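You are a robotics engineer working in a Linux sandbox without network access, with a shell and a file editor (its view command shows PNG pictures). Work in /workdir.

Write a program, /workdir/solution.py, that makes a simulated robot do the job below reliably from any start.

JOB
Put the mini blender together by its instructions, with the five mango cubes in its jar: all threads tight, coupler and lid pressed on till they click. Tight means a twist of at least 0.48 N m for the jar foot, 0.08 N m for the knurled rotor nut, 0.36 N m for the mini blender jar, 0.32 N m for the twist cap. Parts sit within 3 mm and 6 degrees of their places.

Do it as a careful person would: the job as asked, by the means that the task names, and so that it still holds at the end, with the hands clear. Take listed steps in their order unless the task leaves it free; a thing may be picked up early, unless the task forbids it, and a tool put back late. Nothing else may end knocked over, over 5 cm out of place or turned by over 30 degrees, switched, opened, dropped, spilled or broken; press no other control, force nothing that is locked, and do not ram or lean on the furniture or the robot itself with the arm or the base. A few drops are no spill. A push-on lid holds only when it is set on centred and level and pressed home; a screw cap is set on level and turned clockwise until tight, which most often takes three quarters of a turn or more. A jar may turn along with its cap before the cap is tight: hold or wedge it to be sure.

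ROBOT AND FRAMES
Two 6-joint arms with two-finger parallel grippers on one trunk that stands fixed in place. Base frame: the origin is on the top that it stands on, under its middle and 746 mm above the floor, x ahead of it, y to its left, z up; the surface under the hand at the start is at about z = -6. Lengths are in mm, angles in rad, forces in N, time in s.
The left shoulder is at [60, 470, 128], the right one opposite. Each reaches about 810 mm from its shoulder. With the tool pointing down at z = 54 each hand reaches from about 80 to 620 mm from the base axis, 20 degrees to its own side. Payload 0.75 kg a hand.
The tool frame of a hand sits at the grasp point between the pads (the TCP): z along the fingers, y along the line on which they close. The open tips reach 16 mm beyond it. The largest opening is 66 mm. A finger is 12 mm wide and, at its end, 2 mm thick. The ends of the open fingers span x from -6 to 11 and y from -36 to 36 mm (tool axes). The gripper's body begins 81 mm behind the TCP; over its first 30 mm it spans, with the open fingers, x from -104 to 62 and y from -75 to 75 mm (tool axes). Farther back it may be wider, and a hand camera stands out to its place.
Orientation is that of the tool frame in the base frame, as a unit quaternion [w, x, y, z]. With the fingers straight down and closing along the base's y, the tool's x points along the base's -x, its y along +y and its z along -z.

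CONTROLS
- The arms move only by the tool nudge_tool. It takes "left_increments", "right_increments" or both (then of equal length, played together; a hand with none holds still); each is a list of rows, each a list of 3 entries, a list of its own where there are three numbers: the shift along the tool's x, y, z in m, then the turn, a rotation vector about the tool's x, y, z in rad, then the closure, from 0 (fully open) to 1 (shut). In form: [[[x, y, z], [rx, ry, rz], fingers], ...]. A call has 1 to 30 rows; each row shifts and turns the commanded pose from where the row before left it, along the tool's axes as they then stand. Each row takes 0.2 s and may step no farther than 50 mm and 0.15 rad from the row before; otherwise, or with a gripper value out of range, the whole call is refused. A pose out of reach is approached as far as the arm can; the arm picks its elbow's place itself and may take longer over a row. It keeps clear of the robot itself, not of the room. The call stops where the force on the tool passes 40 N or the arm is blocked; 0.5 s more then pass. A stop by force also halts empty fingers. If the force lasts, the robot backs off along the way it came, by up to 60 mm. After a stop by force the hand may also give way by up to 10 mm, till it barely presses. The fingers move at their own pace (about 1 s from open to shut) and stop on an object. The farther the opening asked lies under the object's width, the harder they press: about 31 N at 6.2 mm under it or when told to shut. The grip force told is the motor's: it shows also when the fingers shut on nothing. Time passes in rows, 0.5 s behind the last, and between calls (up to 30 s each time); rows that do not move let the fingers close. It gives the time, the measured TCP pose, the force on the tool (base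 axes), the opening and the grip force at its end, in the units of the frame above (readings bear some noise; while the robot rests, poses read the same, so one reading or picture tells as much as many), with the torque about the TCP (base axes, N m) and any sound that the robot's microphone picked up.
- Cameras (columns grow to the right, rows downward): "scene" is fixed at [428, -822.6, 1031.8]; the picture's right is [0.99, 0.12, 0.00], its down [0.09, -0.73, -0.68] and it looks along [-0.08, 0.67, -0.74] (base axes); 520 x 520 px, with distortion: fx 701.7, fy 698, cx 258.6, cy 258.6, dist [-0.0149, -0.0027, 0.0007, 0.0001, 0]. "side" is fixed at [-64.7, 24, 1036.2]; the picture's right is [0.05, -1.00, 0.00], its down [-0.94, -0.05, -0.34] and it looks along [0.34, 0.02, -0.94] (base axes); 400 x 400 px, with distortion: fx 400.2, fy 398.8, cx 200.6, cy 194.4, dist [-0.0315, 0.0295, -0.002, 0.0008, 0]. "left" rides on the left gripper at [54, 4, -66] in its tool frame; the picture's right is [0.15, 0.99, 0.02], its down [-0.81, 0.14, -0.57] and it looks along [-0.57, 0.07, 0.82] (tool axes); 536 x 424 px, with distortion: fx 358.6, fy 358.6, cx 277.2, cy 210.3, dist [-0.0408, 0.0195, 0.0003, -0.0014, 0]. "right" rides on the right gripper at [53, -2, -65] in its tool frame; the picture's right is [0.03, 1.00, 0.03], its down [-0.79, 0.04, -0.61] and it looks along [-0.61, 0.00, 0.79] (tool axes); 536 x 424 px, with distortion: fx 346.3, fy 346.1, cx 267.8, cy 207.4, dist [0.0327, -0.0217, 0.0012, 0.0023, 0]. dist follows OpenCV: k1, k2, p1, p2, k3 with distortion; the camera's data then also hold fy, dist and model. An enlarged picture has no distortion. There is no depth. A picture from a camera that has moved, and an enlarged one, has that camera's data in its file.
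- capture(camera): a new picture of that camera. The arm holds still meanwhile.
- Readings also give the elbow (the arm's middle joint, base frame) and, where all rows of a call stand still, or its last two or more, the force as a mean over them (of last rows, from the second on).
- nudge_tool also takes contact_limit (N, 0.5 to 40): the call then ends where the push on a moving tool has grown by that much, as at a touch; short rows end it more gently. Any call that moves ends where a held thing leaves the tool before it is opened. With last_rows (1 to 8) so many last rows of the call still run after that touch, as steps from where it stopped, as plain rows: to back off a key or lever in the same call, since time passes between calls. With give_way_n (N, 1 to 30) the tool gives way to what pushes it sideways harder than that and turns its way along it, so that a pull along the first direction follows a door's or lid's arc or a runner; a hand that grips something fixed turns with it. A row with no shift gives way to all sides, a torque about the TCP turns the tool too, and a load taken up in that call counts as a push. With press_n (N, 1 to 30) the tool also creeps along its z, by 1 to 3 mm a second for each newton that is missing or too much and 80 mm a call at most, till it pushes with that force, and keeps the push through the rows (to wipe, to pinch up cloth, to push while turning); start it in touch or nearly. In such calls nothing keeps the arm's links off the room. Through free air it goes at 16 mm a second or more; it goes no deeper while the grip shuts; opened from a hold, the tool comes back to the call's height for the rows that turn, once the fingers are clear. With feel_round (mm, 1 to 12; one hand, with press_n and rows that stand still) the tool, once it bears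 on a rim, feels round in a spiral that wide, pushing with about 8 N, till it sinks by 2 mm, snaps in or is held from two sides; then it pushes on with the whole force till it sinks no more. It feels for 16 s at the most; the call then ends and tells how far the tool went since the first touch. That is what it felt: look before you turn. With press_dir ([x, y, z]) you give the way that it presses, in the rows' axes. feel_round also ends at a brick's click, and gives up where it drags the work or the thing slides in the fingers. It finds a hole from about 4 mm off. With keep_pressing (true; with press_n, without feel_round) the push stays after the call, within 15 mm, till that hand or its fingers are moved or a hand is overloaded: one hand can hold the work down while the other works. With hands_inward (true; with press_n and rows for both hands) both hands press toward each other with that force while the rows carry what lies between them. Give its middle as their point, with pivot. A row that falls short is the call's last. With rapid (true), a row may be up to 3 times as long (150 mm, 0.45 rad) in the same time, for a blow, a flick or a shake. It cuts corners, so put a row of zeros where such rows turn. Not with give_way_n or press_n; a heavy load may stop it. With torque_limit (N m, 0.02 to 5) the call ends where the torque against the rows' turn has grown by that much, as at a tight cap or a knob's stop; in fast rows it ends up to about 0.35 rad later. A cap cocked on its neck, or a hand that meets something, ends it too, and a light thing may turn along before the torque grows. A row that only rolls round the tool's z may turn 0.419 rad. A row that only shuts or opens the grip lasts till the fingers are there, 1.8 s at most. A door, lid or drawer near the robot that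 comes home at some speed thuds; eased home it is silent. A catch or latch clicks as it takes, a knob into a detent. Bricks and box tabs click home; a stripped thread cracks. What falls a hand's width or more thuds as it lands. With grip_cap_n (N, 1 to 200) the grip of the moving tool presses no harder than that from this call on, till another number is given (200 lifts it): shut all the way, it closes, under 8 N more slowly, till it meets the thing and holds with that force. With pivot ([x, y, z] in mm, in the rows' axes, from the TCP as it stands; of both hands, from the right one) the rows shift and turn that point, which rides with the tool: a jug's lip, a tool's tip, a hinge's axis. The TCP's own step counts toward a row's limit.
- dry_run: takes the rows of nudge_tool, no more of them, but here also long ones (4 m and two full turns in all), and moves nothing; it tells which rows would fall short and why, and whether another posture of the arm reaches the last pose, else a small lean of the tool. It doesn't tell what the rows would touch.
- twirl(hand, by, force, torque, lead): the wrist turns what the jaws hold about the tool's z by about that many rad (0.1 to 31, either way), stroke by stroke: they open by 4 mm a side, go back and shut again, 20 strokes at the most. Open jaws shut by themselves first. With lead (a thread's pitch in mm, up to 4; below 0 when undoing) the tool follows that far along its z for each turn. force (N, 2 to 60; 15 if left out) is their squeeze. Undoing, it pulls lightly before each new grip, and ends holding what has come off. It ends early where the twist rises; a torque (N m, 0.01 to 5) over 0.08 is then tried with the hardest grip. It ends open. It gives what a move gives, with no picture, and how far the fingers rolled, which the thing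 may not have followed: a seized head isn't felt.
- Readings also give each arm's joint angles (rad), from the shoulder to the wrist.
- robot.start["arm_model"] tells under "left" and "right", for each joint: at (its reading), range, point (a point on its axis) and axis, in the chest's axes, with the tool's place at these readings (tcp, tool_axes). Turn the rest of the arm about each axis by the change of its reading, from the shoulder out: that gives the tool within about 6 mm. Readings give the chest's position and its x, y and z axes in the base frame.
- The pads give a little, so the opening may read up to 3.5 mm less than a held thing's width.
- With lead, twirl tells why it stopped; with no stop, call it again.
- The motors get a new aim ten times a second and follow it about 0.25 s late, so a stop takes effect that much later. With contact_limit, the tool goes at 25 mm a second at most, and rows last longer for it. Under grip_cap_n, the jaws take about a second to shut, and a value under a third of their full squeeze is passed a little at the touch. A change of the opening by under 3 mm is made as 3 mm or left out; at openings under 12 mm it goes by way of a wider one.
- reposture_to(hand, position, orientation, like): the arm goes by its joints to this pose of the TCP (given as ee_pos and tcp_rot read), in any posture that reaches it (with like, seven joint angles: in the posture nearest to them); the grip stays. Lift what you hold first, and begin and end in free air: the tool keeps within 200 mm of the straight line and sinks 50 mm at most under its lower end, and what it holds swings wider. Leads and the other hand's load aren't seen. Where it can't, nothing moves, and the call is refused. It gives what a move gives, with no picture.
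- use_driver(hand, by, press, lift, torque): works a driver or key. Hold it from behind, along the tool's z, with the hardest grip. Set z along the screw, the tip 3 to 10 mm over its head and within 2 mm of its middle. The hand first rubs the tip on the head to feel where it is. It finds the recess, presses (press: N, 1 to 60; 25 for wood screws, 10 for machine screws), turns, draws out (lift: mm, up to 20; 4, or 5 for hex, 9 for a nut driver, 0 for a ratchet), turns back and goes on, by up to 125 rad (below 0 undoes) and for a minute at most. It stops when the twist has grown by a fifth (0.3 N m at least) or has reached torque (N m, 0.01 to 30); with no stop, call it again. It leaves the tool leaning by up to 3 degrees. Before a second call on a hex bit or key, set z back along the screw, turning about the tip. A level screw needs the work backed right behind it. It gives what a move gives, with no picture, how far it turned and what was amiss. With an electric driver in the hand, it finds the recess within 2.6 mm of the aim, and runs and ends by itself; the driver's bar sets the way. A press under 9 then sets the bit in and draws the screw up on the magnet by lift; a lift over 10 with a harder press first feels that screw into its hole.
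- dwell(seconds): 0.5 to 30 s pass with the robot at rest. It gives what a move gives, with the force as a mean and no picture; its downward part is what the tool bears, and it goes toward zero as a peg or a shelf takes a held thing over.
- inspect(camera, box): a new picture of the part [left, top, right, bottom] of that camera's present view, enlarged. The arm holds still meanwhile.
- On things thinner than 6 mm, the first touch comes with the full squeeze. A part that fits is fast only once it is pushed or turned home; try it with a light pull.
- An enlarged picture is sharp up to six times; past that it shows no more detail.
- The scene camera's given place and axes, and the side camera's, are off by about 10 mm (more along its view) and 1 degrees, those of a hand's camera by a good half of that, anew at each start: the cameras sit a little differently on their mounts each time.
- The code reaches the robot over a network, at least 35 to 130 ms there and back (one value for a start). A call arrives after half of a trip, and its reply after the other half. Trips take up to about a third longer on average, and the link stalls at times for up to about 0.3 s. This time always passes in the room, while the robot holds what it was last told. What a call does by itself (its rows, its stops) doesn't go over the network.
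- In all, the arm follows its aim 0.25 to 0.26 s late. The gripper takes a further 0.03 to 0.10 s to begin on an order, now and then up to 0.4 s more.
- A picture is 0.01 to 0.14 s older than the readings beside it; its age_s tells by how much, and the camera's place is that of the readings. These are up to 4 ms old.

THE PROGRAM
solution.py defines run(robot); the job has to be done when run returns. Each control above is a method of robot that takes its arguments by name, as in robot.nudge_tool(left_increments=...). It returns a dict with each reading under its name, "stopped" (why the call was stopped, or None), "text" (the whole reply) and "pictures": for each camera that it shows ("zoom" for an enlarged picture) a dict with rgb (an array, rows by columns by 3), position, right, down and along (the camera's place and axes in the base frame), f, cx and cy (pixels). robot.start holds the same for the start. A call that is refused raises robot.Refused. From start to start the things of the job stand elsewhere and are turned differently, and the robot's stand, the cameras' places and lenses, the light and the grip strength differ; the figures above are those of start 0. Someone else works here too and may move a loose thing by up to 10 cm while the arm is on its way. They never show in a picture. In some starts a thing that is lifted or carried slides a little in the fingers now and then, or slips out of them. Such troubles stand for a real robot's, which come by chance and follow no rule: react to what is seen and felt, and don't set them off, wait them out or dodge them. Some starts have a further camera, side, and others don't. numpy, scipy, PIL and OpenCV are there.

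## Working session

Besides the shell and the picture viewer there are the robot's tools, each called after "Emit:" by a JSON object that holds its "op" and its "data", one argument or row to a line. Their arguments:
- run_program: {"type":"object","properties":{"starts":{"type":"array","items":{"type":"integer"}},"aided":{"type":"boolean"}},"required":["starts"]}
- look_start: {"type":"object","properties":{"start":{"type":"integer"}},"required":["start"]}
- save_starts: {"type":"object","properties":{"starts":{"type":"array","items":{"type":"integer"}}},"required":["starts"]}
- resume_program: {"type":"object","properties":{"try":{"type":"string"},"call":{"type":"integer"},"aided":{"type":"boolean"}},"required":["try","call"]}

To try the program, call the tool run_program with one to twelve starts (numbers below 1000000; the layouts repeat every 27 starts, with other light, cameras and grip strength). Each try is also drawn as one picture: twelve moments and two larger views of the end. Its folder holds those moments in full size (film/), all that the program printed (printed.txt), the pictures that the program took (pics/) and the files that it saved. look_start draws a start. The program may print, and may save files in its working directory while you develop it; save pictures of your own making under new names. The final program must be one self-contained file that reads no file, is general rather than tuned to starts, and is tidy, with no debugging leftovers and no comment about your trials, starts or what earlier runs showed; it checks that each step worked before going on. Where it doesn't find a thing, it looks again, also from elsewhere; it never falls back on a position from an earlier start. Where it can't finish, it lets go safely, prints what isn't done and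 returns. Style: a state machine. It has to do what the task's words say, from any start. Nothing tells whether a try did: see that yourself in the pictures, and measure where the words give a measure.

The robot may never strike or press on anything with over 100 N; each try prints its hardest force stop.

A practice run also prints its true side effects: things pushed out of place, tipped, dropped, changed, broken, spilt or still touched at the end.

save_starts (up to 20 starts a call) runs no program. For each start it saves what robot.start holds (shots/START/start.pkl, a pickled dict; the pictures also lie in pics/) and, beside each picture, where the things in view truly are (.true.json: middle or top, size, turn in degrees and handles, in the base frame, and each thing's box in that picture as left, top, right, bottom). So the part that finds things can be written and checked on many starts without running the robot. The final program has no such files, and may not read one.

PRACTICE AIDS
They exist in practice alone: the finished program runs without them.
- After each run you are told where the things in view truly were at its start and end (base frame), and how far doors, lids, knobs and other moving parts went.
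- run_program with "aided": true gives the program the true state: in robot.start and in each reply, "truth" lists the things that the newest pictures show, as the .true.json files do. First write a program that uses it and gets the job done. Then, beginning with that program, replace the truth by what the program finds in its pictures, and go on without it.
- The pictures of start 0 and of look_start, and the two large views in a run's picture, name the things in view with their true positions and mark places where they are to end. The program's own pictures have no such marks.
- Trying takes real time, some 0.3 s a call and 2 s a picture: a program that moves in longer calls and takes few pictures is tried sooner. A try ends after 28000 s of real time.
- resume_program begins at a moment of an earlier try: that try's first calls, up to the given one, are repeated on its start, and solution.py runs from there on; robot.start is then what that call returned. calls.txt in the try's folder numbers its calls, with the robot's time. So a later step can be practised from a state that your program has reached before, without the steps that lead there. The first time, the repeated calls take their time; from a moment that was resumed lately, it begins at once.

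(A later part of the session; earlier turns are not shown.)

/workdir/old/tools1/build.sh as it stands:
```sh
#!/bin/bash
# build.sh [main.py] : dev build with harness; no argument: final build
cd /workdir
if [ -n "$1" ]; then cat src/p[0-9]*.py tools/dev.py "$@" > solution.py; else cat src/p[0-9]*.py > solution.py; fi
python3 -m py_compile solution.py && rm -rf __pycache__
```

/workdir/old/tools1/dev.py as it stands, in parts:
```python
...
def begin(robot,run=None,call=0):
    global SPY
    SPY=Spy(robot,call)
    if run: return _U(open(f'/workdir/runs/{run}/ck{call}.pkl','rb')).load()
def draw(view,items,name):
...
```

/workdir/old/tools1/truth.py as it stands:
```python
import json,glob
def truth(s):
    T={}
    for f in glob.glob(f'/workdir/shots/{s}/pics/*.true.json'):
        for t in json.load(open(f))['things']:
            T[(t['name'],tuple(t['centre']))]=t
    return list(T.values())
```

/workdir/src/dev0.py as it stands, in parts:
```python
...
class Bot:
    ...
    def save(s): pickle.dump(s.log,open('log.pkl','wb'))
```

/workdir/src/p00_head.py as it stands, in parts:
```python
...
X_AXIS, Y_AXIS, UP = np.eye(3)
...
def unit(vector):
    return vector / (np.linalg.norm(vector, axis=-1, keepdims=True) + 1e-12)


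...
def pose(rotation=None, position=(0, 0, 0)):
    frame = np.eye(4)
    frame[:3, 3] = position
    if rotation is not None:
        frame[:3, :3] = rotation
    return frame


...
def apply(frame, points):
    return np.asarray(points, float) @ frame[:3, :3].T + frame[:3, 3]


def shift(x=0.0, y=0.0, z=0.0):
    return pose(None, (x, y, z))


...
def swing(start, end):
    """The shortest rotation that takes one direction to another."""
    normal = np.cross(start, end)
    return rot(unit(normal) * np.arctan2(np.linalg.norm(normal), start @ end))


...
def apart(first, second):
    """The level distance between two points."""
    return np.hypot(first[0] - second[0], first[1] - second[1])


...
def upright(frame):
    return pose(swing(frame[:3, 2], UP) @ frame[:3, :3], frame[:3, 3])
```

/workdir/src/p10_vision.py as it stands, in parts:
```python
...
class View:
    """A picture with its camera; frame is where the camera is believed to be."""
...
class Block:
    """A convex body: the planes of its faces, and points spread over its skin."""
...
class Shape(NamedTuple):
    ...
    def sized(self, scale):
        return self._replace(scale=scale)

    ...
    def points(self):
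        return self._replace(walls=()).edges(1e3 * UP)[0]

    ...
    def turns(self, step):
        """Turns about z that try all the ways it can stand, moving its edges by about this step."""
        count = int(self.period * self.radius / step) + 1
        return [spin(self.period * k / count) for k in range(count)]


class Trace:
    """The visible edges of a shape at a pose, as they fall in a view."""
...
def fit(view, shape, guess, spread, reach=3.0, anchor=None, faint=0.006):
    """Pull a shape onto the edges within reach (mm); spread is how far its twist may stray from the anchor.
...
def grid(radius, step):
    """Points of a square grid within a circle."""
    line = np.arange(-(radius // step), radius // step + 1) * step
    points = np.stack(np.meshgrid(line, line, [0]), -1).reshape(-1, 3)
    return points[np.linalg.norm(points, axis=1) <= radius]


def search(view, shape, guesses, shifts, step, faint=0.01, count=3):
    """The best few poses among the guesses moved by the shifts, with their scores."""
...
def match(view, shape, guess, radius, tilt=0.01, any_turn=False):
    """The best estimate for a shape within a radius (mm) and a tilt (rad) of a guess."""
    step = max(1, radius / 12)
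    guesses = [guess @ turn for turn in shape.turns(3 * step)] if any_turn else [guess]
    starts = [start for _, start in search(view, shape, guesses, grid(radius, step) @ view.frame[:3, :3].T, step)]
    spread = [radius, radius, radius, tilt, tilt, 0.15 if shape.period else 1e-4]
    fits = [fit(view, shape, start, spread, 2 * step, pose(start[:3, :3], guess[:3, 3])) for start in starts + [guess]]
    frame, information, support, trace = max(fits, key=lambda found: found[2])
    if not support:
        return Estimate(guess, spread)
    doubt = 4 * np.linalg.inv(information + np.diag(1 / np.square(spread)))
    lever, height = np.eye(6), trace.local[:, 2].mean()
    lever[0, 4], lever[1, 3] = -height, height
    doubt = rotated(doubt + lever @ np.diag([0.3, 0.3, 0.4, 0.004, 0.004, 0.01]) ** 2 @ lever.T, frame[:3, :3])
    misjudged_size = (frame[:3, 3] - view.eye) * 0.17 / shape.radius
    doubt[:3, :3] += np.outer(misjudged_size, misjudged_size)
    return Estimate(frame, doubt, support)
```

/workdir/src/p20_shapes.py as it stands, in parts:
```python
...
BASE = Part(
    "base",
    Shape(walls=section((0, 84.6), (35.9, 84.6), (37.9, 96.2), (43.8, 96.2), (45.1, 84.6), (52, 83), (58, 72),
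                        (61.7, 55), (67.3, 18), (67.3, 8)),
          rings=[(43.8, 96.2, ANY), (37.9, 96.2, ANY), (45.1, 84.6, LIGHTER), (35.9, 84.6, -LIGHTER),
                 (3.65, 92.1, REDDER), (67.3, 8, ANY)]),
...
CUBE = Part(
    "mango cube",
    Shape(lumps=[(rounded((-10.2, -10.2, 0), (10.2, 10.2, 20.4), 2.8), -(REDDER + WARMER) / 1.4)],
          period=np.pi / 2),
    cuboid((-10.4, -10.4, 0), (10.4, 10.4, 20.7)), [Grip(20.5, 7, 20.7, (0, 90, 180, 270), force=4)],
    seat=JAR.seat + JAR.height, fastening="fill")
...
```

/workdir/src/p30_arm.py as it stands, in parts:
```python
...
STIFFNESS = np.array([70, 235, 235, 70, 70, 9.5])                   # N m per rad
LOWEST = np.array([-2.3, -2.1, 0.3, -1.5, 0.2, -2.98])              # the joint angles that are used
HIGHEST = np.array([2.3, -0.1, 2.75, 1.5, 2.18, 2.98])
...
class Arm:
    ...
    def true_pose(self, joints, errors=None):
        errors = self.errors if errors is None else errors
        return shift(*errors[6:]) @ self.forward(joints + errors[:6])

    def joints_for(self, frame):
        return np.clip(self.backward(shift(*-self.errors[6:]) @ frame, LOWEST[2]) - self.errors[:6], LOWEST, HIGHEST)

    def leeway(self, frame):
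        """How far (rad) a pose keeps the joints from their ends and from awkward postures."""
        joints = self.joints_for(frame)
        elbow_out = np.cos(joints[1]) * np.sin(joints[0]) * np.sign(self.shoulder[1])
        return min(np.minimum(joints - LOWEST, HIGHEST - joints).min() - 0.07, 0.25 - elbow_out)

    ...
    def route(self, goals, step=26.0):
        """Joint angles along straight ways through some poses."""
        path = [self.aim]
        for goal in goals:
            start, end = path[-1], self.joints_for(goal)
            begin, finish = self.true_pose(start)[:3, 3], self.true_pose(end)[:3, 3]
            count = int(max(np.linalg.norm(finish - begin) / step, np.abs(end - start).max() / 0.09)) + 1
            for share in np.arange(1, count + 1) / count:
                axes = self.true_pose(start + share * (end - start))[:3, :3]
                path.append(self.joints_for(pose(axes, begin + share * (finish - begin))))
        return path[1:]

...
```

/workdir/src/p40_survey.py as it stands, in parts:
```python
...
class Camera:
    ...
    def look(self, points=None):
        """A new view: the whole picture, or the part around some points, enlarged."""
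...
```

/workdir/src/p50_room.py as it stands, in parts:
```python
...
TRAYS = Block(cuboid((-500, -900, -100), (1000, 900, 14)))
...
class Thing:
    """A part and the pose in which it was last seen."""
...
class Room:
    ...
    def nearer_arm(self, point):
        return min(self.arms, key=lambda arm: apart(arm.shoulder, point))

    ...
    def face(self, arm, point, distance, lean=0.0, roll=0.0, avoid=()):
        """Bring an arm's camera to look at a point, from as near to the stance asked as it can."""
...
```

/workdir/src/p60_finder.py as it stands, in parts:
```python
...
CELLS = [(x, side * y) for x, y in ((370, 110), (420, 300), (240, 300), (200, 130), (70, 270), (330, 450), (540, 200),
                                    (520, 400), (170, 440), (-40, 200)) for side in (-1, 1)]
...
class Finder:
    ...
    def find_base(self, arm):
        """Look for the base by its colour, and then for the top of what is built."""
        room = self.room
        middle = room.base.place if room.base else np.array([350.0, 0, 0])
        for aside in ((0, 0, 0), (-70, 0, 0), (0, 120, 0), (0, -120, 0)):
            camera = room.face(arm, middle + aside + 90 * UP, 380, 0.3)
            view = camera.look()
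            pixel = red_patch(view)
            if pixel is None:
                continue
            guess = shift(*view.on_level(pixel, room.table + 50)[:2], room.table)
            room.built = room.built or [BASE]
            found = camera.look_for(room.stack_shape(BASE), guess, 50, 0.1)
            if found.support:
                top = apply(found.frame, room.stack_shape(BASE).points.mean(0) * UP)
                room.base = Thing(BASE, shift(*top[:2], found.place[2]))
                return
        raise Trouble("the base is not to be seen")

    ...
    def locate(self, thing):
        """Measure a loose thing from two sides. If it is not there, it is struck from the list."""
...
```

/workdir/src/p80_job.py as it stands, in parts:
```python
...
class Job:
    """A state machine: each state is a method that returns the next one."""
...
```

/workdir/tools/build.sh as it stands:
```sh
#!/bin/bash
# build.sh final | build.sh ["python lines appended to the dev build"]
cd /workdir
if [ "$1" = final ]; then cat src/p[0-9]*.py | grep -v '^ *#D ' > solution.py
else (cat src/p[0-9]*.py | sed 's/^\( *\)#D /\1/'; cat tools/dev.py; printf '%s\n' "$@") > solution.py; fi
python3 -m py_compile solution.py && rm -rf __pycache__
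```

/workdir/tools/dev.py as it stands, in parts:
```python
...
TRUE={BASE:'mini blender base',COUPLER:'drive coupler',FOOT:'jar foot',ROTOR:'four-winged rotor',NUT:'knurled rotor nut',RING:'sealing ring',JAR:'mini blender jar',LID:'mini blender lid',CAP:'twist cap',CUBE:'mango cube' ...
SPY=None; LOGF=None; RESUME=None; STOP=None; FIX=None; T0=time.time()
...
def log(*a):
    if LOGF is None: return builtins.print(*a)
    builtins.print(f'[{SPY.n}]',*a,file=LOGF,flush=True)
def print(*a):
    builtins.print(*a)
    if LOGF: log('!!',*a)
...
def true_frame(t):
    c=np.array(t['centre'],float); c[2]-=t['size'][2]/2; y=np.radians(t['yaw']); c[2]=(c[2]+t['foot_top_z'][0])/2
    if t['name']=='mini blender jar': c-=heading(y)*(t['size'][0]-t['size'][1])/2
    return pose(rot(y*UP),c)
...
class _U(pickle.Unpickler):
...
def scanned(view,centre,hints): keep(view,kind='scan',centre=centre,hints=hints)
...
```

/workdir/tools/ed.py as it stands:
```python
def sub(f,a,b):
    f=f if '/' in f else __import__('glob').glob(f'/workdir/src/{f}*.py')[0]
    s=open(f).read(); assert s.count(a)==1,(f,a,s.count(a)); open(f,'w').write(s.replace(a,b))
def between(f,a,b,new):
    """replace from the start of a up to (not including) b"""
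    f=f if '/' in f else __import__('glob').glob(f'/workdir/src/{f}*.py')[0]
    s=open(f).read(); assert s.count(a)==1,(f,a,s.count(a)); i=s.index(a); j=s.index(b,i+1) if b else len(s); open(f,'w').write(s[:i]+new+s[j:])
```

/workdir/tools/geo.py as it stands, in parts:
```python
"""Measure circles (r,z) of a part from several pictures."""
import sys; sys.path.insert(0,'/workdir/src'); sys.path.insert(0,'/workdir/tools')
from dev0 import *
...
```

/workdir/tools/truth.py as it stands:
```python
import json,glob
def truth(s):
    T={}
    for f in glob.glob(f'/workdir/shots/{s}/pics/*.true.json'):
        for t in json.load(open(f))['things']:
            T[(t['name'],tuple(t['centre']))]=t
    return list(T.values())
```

```bash
cd /workdir; cut -c1-190 runs/044_start34/dev.txt | grep -v travel; grep -v 'travel\|face\|survey ' runs/044_start0/dev.txt | cut -c1-170
```

```text
[0] == coupler:calibrate sim 0s real 0s cpu 0s
[2] mount left 0.94 [ 3.38 -2.98  0.49]
[4] mount right 0.98 [ 2.75 -4.58  4.92]
[4] face left [350.   0.  90.] 380 [0.3 0. ] [-0.  0.  0.  0.]
[7]    unseen left stack 0.47
[7] face left [280.   0.  90.] 380 [0.3 0. ] [-0.  0.  0.  0.]
[10]    unseen left stack 0.43
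[10] face left [350. 120.  90.] 380 [0.3 0. ] [-0.1  0.   0.   0. ]
[13] face left [274.93 -12.34  78.77] 230 [0.4 0. ] [-0.  0.  0.  0.]
[16] survey left base 0.91 at [300.1  -2.8  -8.8] off [6.1 8.2 1. ] 1.0 [-0.01 -0.01 -0.01  2.8  -0.29  1.15] [-0.01 -0.   -0.  ]
[16] face left [300.09  -2.76  68.84] 200 [0.45 2.5 ] [-0.  0.  0.  0.]
[20] survey left base 0.89 at [302.3  -3.6 -10.5] off [ 8.3  7.4 -0.8] 1.0089 [-0.01 -0.03 -0.03  3.07 -0.3   0.74] [-0.02 -0.   -0.  ]
[20] face left [302.3   -3.61  67.08] 180 [0.35 1.  ] [-0.   0.   0.   0.3]
[23] survey left base 0.9 at [302.9  -2.9 -10.4] off [ 8.9  8.1 -0.7] 1.0094 [-0.03 -0.08  0.04  3.29 -0.32  0.45] [-0.02 -0.   -0.  ]
[23] face left [302.95  -2.94  67.19] 190 [ 0.55 -1.3 ] [-0.1  0.   0.   0.3]
[26] survey left base 0.94 at [303.5  -2.6  -9.4] off [9.5 8.4 0.4] 1.0087 [-0.03 -0.11 -0.01  3.42 -0.25  0.34] [-0.02 -0.   -0.  ]
[26] face left [303.47  -2.58  68.24] 180 [ 0.35 -2.5 ] [-0.    0.    0.    0.15]
[28] survey left base 0.87 at [303.5  -3.3  -8.3] off [9.5 7.7 1.4] 1.0087 [-0.02 -0.05 -0.3   3.35 -0.02  0.5 ] [-0.02 -0.   -0.  ]
[30] face right [303.46  -3.26  69.29] 230 [0.4 0. ] [-0.1  0.   0.   0. ]
[33] survey right base 0.95 at [301.8  -4.5  -9.8] off [ 7.8  6.5 -0. ] 1.0093 [-0.02 -0.17 -0.29  2.93 -2.91  1.05] [0.17 0.3  0.39]
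[33] face right [301.77  -4.49  67.8 ] 200 [0.45 2.5 ] [-0.  0.  0.  0.]
[37] survey right base 0.88 at [300.6  -4.4  -9.5] off [6.6 6.6 0.2] 1.009 [-0.35 -0.18 -0.29  3.55 -2.9  -1.3 ] [ 0.54 -0.13  0.35]
[37] face right [300.61  -4.36  68.07] 180 [0.35 1.  ] [-0.   0.   0.   0.3]
[40] survey right base 0.92 at [300.7  -4.2  -9.2] off [6.7 6.8 0.5] 1.0086 [-0.36 -0.16 -0.29  3.57 -2.95 -1.18] [ 0.54 -0.18  0.31]
[40] face right [300.67  -4.22  68.37] 190 [ 0.55 -1.3 ] [-0.1  0.   0.   0.3]
[43] survey right base 0.9 at [301.4  -4.   -9.5] off [7.4 7.  0.2] 1.0091 [-0.32 -0.1  -0.33  3.36 -3.06 -0.95] [ 0.43 -0.17  0.34]
[43] face right [301.38  -3.99  68.07] 180 [ 0.35 -2.5 ] [-0.    0.    0.    0.15]
[45] survey right base 0.91 at [301.3  -4.1  -9.5] off [7.3 6.9 0.3] 1.0095 [-0.33 -0.14 -0.35  3.37 -3.   -0.97] [ 0.44 -0.17  0.27]
[47] == coupler:take_stock sim 95s real 65s cpu 4s
[47] face right [ 370.   -110.     -9.46] 340 [0. 0.] [-0.  0.  0.  0.]
[50] found jar 0.68 0.64 at [ 373.7 -199.    -4.9] off [9.6 7.1 0.9]
[51] found rotor nut 0.62 0.56 at [ 480.9 -151.5    5.8] off [ 217.9 -405.5   11.8]
[52]    unseen right rotor 0.41
[53]    unseen right rotor 0.41
[54]    unseen right twist cap 0.28
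[55] found coupler 0.53 0.55 at [474.  -63.5   7.9] off [ 224.  -243.5   13.7]
[56]    unseen right twist cap 0.31
[57]    unseen right rotor 0.45
[58]    unseen right twist cap 0.27
[58] face left [370.   110.    -9.46] 340 [0. 0.] [-0.  0.  0.  0.]
[61] found jar foot 0.74 0.74 at [413.5 191.5  -4.3] off [5.5 7.5 1.7]
[62]    unseen left twist cap 0.32
[63]    unseen left rotor 0.32
[64]    unseen left rotor 0.38
[65]    unseen left rotor 0.35
[65] face right [ 420.   -300.     -9.46] 340 [0. 0.] [-0.  0.  0.  0.]
[68] found twist cap 0.71 0.69 at [ 352.6 -313.5   -3.7] off [10.6  6.5  2.1]
[69]    unseen right rotor 0.39
[70]    unseen right rotor 0.43
[71]    unseen right rotor 0.42
[71] face left [420.   300.    -9.46] 340 [0. 0.] [-0.  0.  0.  0.]
[74] found sealing ring 0.79 0.75 at [431.3 290.1  18.1] off [4.3 7.1 0.1]
[75]    unseen left rotor 0.51
[75] face right [ 240.   -300.     -9.46] 340 [0. 0.] [-0.1  0.   0.   0. ]
[78] found mango cube 0.95 0.76 at [ 230.1 -291.4  -12.8] off [ 14.1  10.6 -14.6]
[79] found mango cube 0.64 0.81 at [ 169.9 -286.9   -8.8] off [ 10.9   8.1 -10.5]
[80] found mango cube 0.62 0.56 at [ 239.3 -229.3  -16.7] off [ 14.3  14.7 -18.5]
[81] found rotor 0.62 0.61 at [ 228.3 -180.     1.9] off [ -47.7 -517.     7.9]
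[81] face left [240.   300.    -9.46] 340 [0. 0.] [-0.2  0.   0.   0. ]
[84]    unseen left mango cube 0.5
[85] found mango cube 0.6 0.6 at [311.1 392.8   0.2] off [ 86.1 636.8  -1.5]
[86]    unseen left mango cube 0.37
[87]    unseen left mango cube 0.39
[88]    unseen left mango cube 0.4
[89]    unseen left mango cube 0.39
[90]    unseen left mango cube 0.52
[91]    unseen left mango cube 0.38
[92]    unseen left mango cube 0.38
[93]    unseen left mango cube 0.55
[94]    unseen left mango cube 0.37
[95]    unseen left mango cube 0.5
[96]    unseen left mango cube 0.47
[96] face right [ 200.   -130.     -9.46] 340 [0. 0.] [-0.  0.  0.  0.]
[99] found mango cube 0.67 0.87 at [ 188.  -237.1  -15.4] off [ 12.    6.9 -17.1]
[99] face left [200.   130.    -9.46] 340 [0. 0.] [-0.  0.  0.  0.]
[101] face right [  70.   -270.     -9.46] 340 [0. 0.] [-0.3  0.   0.   0. ]
[103] face left [ 70.   270.    -9.46] 340 [0. 0.] [-0.3  0.   0.   0. ]
[105] face right [ 330.   -450.     -9.46] 340 [0. 0.] [-0.  0.  0.  0.]
[107] face left [330.   450.    -9.46] 340 [0. 0.] [-0.1  0.   0.   0. ]
[108]    >> nudge_tool stopped in row 5 (left hand): the arm was blocked (upper arm on something outside); the commanded pose is now the measured one {'the left upper arm leant on something,
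[108] !! coupler, take_stock: stopped in row 5 (left hand): the arm was blocked (upper arm on something outside); the commanded pose is now the measured one
[108] == coupler:recover sim 179s real 178s cpu 58s
[108] == coupler:find sim 179s real 178s cpu 58s
[0] == coupler:calibrate sim 0s real 0s cpu 0s
[2] mount left 0.92 [ 1.27 -1.77 -0.74]
[4] mount right 0.96 [ 3.29 -3.31 -7.14]
[7]    unseen left stack 0.44
[13]    unseen left base 0.54
[13] survey: no left base 0.0
[16]    unseen left stack 0.5
[19]    unseen left stack 0.41
[53] == coupler:take_stock sim 89s real 64s cpu 5s
[56] found lid 0.9 0.86 at [ 300.7 -125.5   -0.4] off [10.7  0.5  1.6]
[57] found mango cube 0.81 0.86 at [ 331.8 -223.9   -0.6] off [11.8  1.1 -6.8]
[58]    unseen right twist cap 0.23
[59]    unseen right rotor nut 0.4
[62] found mango cube 0.7 0.63 at [510.  101.1   8.7] off [190.  326.1   2.4]
[63] found rotor nut 0.7 0.62 at [500.6   7.8  -2.3] off [ 233.6 -356.2   -0. ]
[64] found rotor 0.6 0.69 at [422.1 147.7   6.3] off [ 144.1 -279.3    8.3]
[65]    unseen left mango cube 0.54
[66]    unseen left mango cube 0.52
[67]    unseen left mango cube 0.49
[68]    unseen left twist cap 0.38
[69]    unseen left mango cube 0.54
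[70]    unseen left twist cap 0.4
[71]    unseen left mango cube 0.54
[72]    unseen left twist cap 0.39
[73] found mango cube 0.52 0.62 at [422.4  -1.7  -5. ] off [102.4 223.3 -11.2]
[76] found mango cube 0.73 0.71 at [ 270.  -216.5  -15.6] off [  9.   11.5 -21.8]
[77] found mango cube 0.7 0.79 at [ 336.3 -263.9   -5.6] off [ 12.3   5.1 -11.8]
[78]    unseen right twist cap 0.2
[79]    unseen right jar 0.25
[82] found sealing ring 0.8 0.73 at [406.9 428.3  21.6] off [ 9.9  0.3 -0.4]
[83] found jar foot 0.74 0.83 at [395.2 315.5  -0. ] off [10.2 -0.5  2. ]
[84]    unseen left twist cap 0.39
[85]    unseen left twist cap 0.43
[86] found twist cap 0.45 0.49 at [571.2 332.4   6.2] off [131.2 577.4   8.2]
[91] found coupler 0.86 0.94 at [243.1 281.4  -0.7] off [10.1  0.4  1.3]
[96]    unseen left jar 0.33
[97]    unseen left jar 0.35
[98] found jar 0.36 0.37 at [248.6 192.8   4.7] off [-181.6  324.3    6.7]
[106] == coupler:find sim 212s real 216s cpu 87s
```

```bash
cd /workdir; cat > tools/lib.py <<'E'
import sys,glob,pickle,json,os,time
import numpy as np
for _f in sorted(glob.glob('/workdir/src/p[0-9]*.py'))+['/workdir/tools/dev.py']: exec(compile(open(_f).read(),_f,'exec'))
sys.path.insert(0,'/workdir/tools')
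from truth import truth
from PIL import Image
SC=[1.036,0.99,0.975,1.,0.986,1.026,0.964,1.008,0.997,0.997,0.966,0.966,1.031,0.975,1.031,1.031,1.011,0.986,0.966,0.984,1.017,0.994,1.017,1.01,1.023,1.017,0.982]
def load(f):
    p=json.load(open(f+'.json')); p['rgb']=np.array(Image.open(f+'.png').convert('RGB')); return p
def overlay(view,items,k=1,crop=None,text='',gamma=.75):
    im=cv2.resize(((view.rgb/255.)**gamma*255).astype(np.uint8),None,fx=k,fy=k,interpolation=cv2.INTER_CUBIC); P=[]
    for (shape,frame),col in zip(items,[(0,255,0),(0,255,255),(255,0,255),(255,255,0)]*29):
        t=Trace(view,shape,frame); p=(t.pixels+.5)*k-.5; P.append(p)
        for x,y in np.round(p).astype(int): im[y:y+1+(k>1),x:x+1+(k>1)]=col
    if crop and len(np.vstack(P)):
        P=np.vstack(P); c=(P.min(0)+P.max(0))/2; r=np.ptp(P,axis=0).max()*.6+4
        M=np.array([[crop/2/r,0,crop/2-c[0]*crop/2/r],[0,crop/2/r,crop/2-c[1]*crop/2/r]])
        im=cv2.warpAffine(im,M,(crop,crop),flags=cv2.INTER_AREA)
    cv2.putText(im,text,(2,12),0,.42,(255,255,0))
    return im
def sheet(ims,cols,out='/tmp/m.png'):
    h=max(i.shape[0] for i in ims); w=max(i.shape[1] for i in ims); cols=min(cols,len(ims))
    W=np.zeros((h*((len(ims)+cols-1)//cols),w*cols,3),np.uint8)
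    for k,i in enumerate(ims): W[h*(k//cols):h*(k//cols)+i.shape[0],w*(k%cols):w*(k%cols)+i.shape[1]]=i
    Image.fromarray(W).save(out)
def rundir(run): return glob.glob(f'/workdir/runs/{run}')[0]
def runs(pat): return [os.path.basename(d) for d in sorted(glob.glob(f'/workdir/runs/{pat}'))]
def _all(f):
    f=open(f,'rb')
    while True:
        try: yield _U(f).load()
        except EOFError: return
def readlog(run): return list(_all(rundir(run)+'/log.pkl'))
def loadck(run,n): return _U(open(f'{rundir(run)}/ck/{n}.pkl','rb')).load()[0]
class Rec(dict):
    __getattr__=dict.get
    @property
    def view(o):
        v=View(load(o.file)); v.frame=o.frame
        for b,f in o.blockers:
            if isinstance(b,np.ndarray): B=Block.__new__(Block); B.faces=b; b=B
            v.blockers.append((b,f))
        return v
    @property
    def sh(o): return o.shape or o.kind.shape.sized(o.scale)
def views(run):
    R=[Rec(o) for o in _all(rundir(run)+'/views.pkl')]
    F=sorted(glob.glob(rundir(run)+'/pics/*.png'),key=lambda f:int(os.path.basename(f).split('_')[0]))
    F=F[-sum(l[1] in('capture','inspect') for l in readlog(run)):]
    for o in R: o['file']=F[o.pic][:-4]; o['run']=run
    return R
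E
cat > /tmp/c.py <<'E'
exec(open('/workdir/tools/lib.py').read())
L=readlog('044_start34'); print({k:v for k,v in L[-1][3].items() if k!='truth' and not k.startswith('right')})
print(max(l[3]['left_elbow'][1] for l in L[:-1] if 'left_elbow' in l[3]))
V=[o for o in views('044_start34') if o.kind=='scan']
sheet([overlay(o.view,[(p.shape.sized(o.scale),h.frame) for h,p in o.hints if h.support>.9*p.shape.enough],text=str(o.centre)) for o in V[:6]],3)
E
python3 /tmp/c.py
```

```text
{'stopped': 'stopped in row 5 (left hand): the arm was blocked (upper arm on something outside); the commanded pose is now the measured one', 'time_s': 179.3, 'left_ee_pos': [68.4, 324.6, 246.3], 'left_tcp_rot': [-0.13, 0.613, 0.776, 0.077], 'left_wrist_force': [-1.3, 0.1, -4.3], 'left_torque': [-0.21, -0.12, 0.04], 'left_opening': 66.0, 'left_grip_force': 0.1, 'left_joint angles': [1.424, -0.515, 0.0, 2.025, 0.07, 1.929, 0.099], 'left_elbow': [45.8, 565.0, 417.9], "left joints allow a turn about the tool's z of": [3.142, -2.967], 'the left upper arm leant on something, up to 57 N': '', 'chest position': [-0.2, -0.1, 127.9], 'chest axes': [[1.0, 0.0002, 0.0], [-0.0002, 1.0, 0.0002], [0.0, -0.0002, 1.0]], 'head pan, tilt': [0.017, 1.075], 'hardest press of base, trunk or arm so far': '55 N', 'stops so far': 1, 'stopped in row 5 (left hand)': 'the arm was blocked (upper arm on something outside); the commanded pose is now the measured one'}
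547.0
```

View /tmp/m.png

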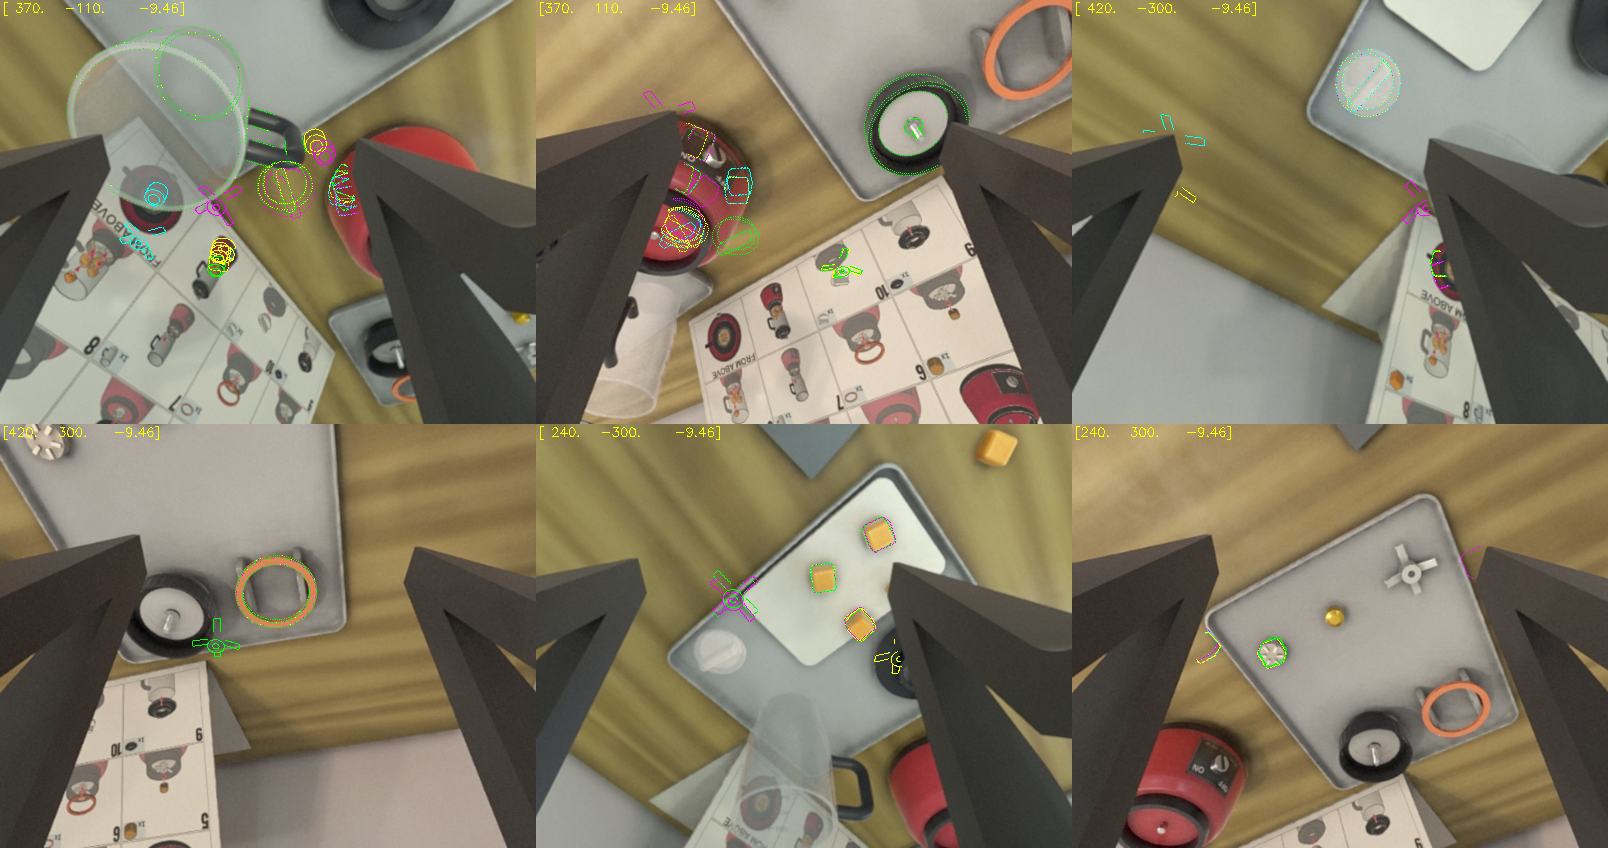

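```bash
cd /workdir; cat > /tmp/c.py <<'E'
exec(open('/workdir/tools/lib.py').read())
V=[o for r in runs('044*') for o in views(r) if o.state=='calibrate' and (o.shape or o.found.support<.7)]
sheet([overlay(o.view,[(o.sh,o.found.frame),(o.sh,o.guess)],text=f'{o.run} {o.n} {o.found.support:.2f}') for o in V[:9]],3)
E
python3 /tmp/c.py
```

```text
(no output)
```

View /tmp/m.png

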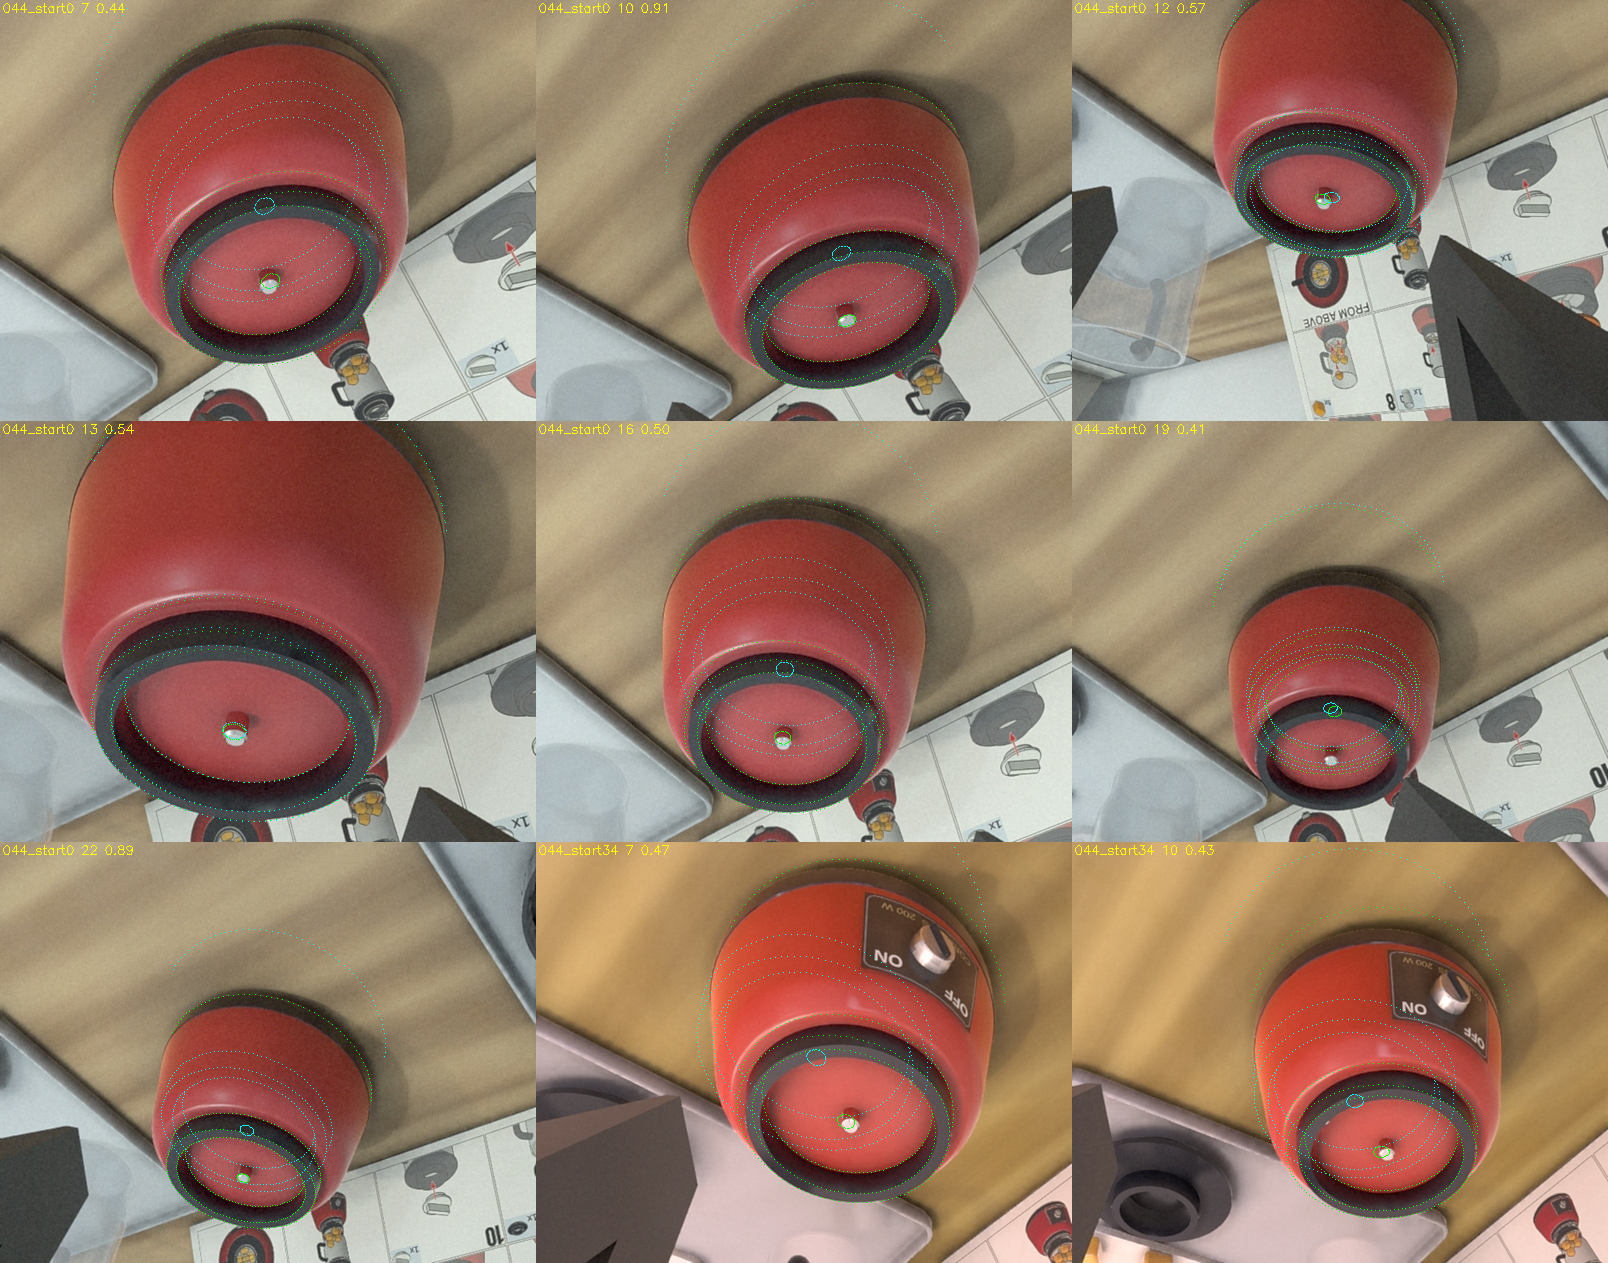

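```bash
cd /workdir; cat > /tmp/e.py <<'E'
exec(open('/workdir/tools/ed.py').read())
between('p10','    step = max(1, radius / 12)','    if not support:','''    spread = [radius, radius, radius, tilt, tilt, 0.15 if shape.period else 1e-4]
    ray = unit(apply(guess, shape.points.mean(0)) - view.eye)
    starts = [guess @ turn for turn in shape.turns(max(3, radius / 4))] if any_turn else [guess]
    fits, span = [fit(view, shape, guess, spread, 1.5)], radius
    while span > 1.4:
        step = max(span / 10, 0.4)
        starts = [shift(*depth * span * ray) @ start for start in starts for depth in (-0.5, 0, 0.5)]
        for _, start in search(view, shape, starts, grid(span, step) @ swing(UP, ray).T, step, count=4):
            fits += [fit(view, shape, start, spread, reach * step, pose(upright(start)[:3, :3] if any_turn else guess[:3, :3], guess[:3, 3])) for reach in (1.5, 4)]
        frame, information, support, trace = max(fits, key=lambda found: found[2])
        starts, span = [frame], span / 4
''')
sub('p30','LOWEST = np.array([-2.3, -2.1,','LOWEST = np.array([-2.3, -1.8,')
sub('p30','0.25 - elbow_out','0.18 - elbow_out')
between('p30','''        """Joint angles along straight''','''        return path[1:]''','''        """Joint angles along a way through some poses: straight where it is short, else round the shoulder."""
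        path = [self.aim]
        for goal in goals:
            start, end = path[-1], self.joints_for(goal)
            begin, finish = self.true_pose(start)[:3, 3], self.true_pose(end)[:3, 3]
            count = int(max(np.linalg.norm(finish - begin) / step, np.abs(end - start).max() / 0.09)) + 1
            straight = [2] if apart(begin, finish) > 80 else [0, 1, 2]
            for share in np.arange(1, count + 1) / count:
                via = self.true_pose(start + share * (end - start))
                via[straight, 3] = (begin + share * (finish - begin))[straight]
                path.append(self.joints_for(via))
''')
sub('p60','room.table + 50)','room.table + 35)')
sub('p60','380, 0.3)','380, 0.1)')
sub('p60','guess, 50, 0.1)','guess, 60, 0.1)')
E
python3 /tmp/e.py; cat > /tmp/c.py <<'E'
exec(open('/workdir/tools/lib.py').read())
V=[o for r in runs('044*') for o in views(r) if o.state=='calibrate']
t=time.process_time()
print([(o.n,round(float(o.found.support),2),round(float(match(o.view,o.sh,o.guess,*o.args).support),2)) for o in V if o.args[0]>10],(time.process_time()-t))
E
python3 /tmp/c.py
```

```text
[(7, 0.44, 0.94), (10, 0.91, 0.92), (12, 0.57, 0.9), (16, 0.5, 0.94), (19, 0.41, 0.89), (22, 0.89, 0.89), (24, 0.89, 0.9), (27, 0.93, 0.93), (30, 0.95, 0.96), (33, 0.89, 0.89), (36, 0.93, 0.93), (39, 0.94, 0.94), (43, 0.94, 0.93), (46, 0.93, 0.95), (50, 0.94, 0.94), (52, 0.89, 0.89), (7, 0.47, 0.96), (10, 0.43, 0.95), (13, 0.82, 0.95), (15, 0.91, 0.92), (19, 0.96, 0.97), (22, 0.85, 0.91), (26, 0.94, 0.94), (28, 0.87, 0.87), (32, 0.94, 0.94), (36, 0.94, 0.94), (39, 0.89, 0.95), (43, 0.9, 0.91), (45, 0.91, 0.91)] 18.000271134
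```

```bash
cd /workdir; cat > /tmp/e.py <<'E'
exec(open('/workdir/tools/ed.py').read())
between('p60','CELLS = ','def red_patch','''CELLS = [(x, side * y) for x, y in ((330, 260), (220, 300), (420, 330), (200, 160), (60, 270), (400, 150), (320, 440),
                                    (530, 250)) for side in (-1, 1)]


''')
E
python3 /tmp/e.py; cat > /tmp/x.py <<'E'
def _stock(self):
    room=self.room; g=room.base.place-true_frame(SPY.truth[TRUE[BASE]])[:3,3]
    for cell in CELLS[:12]:
        c=np.r_[cell,room.table]; scanned(room.face(room.nearer_arm(c),c,380).look(),c,[])
    room.floor=TRAYS,shift(z=room.table)
    room.loose=[Thing(p,shift(*g)@true_frame(t)) for p in TRUE if p is not BASE for t in (SPY.cubes if p is CUBE else [SPY.truth[TRUE[p]]])]
    for t in room.loose[:10]: self.finder.locate(t)
    raise Done
Job.take_stock=_stock
E
tools/build.sh "$(cat /tmp/x.py)"
```

```text
(no output)
```

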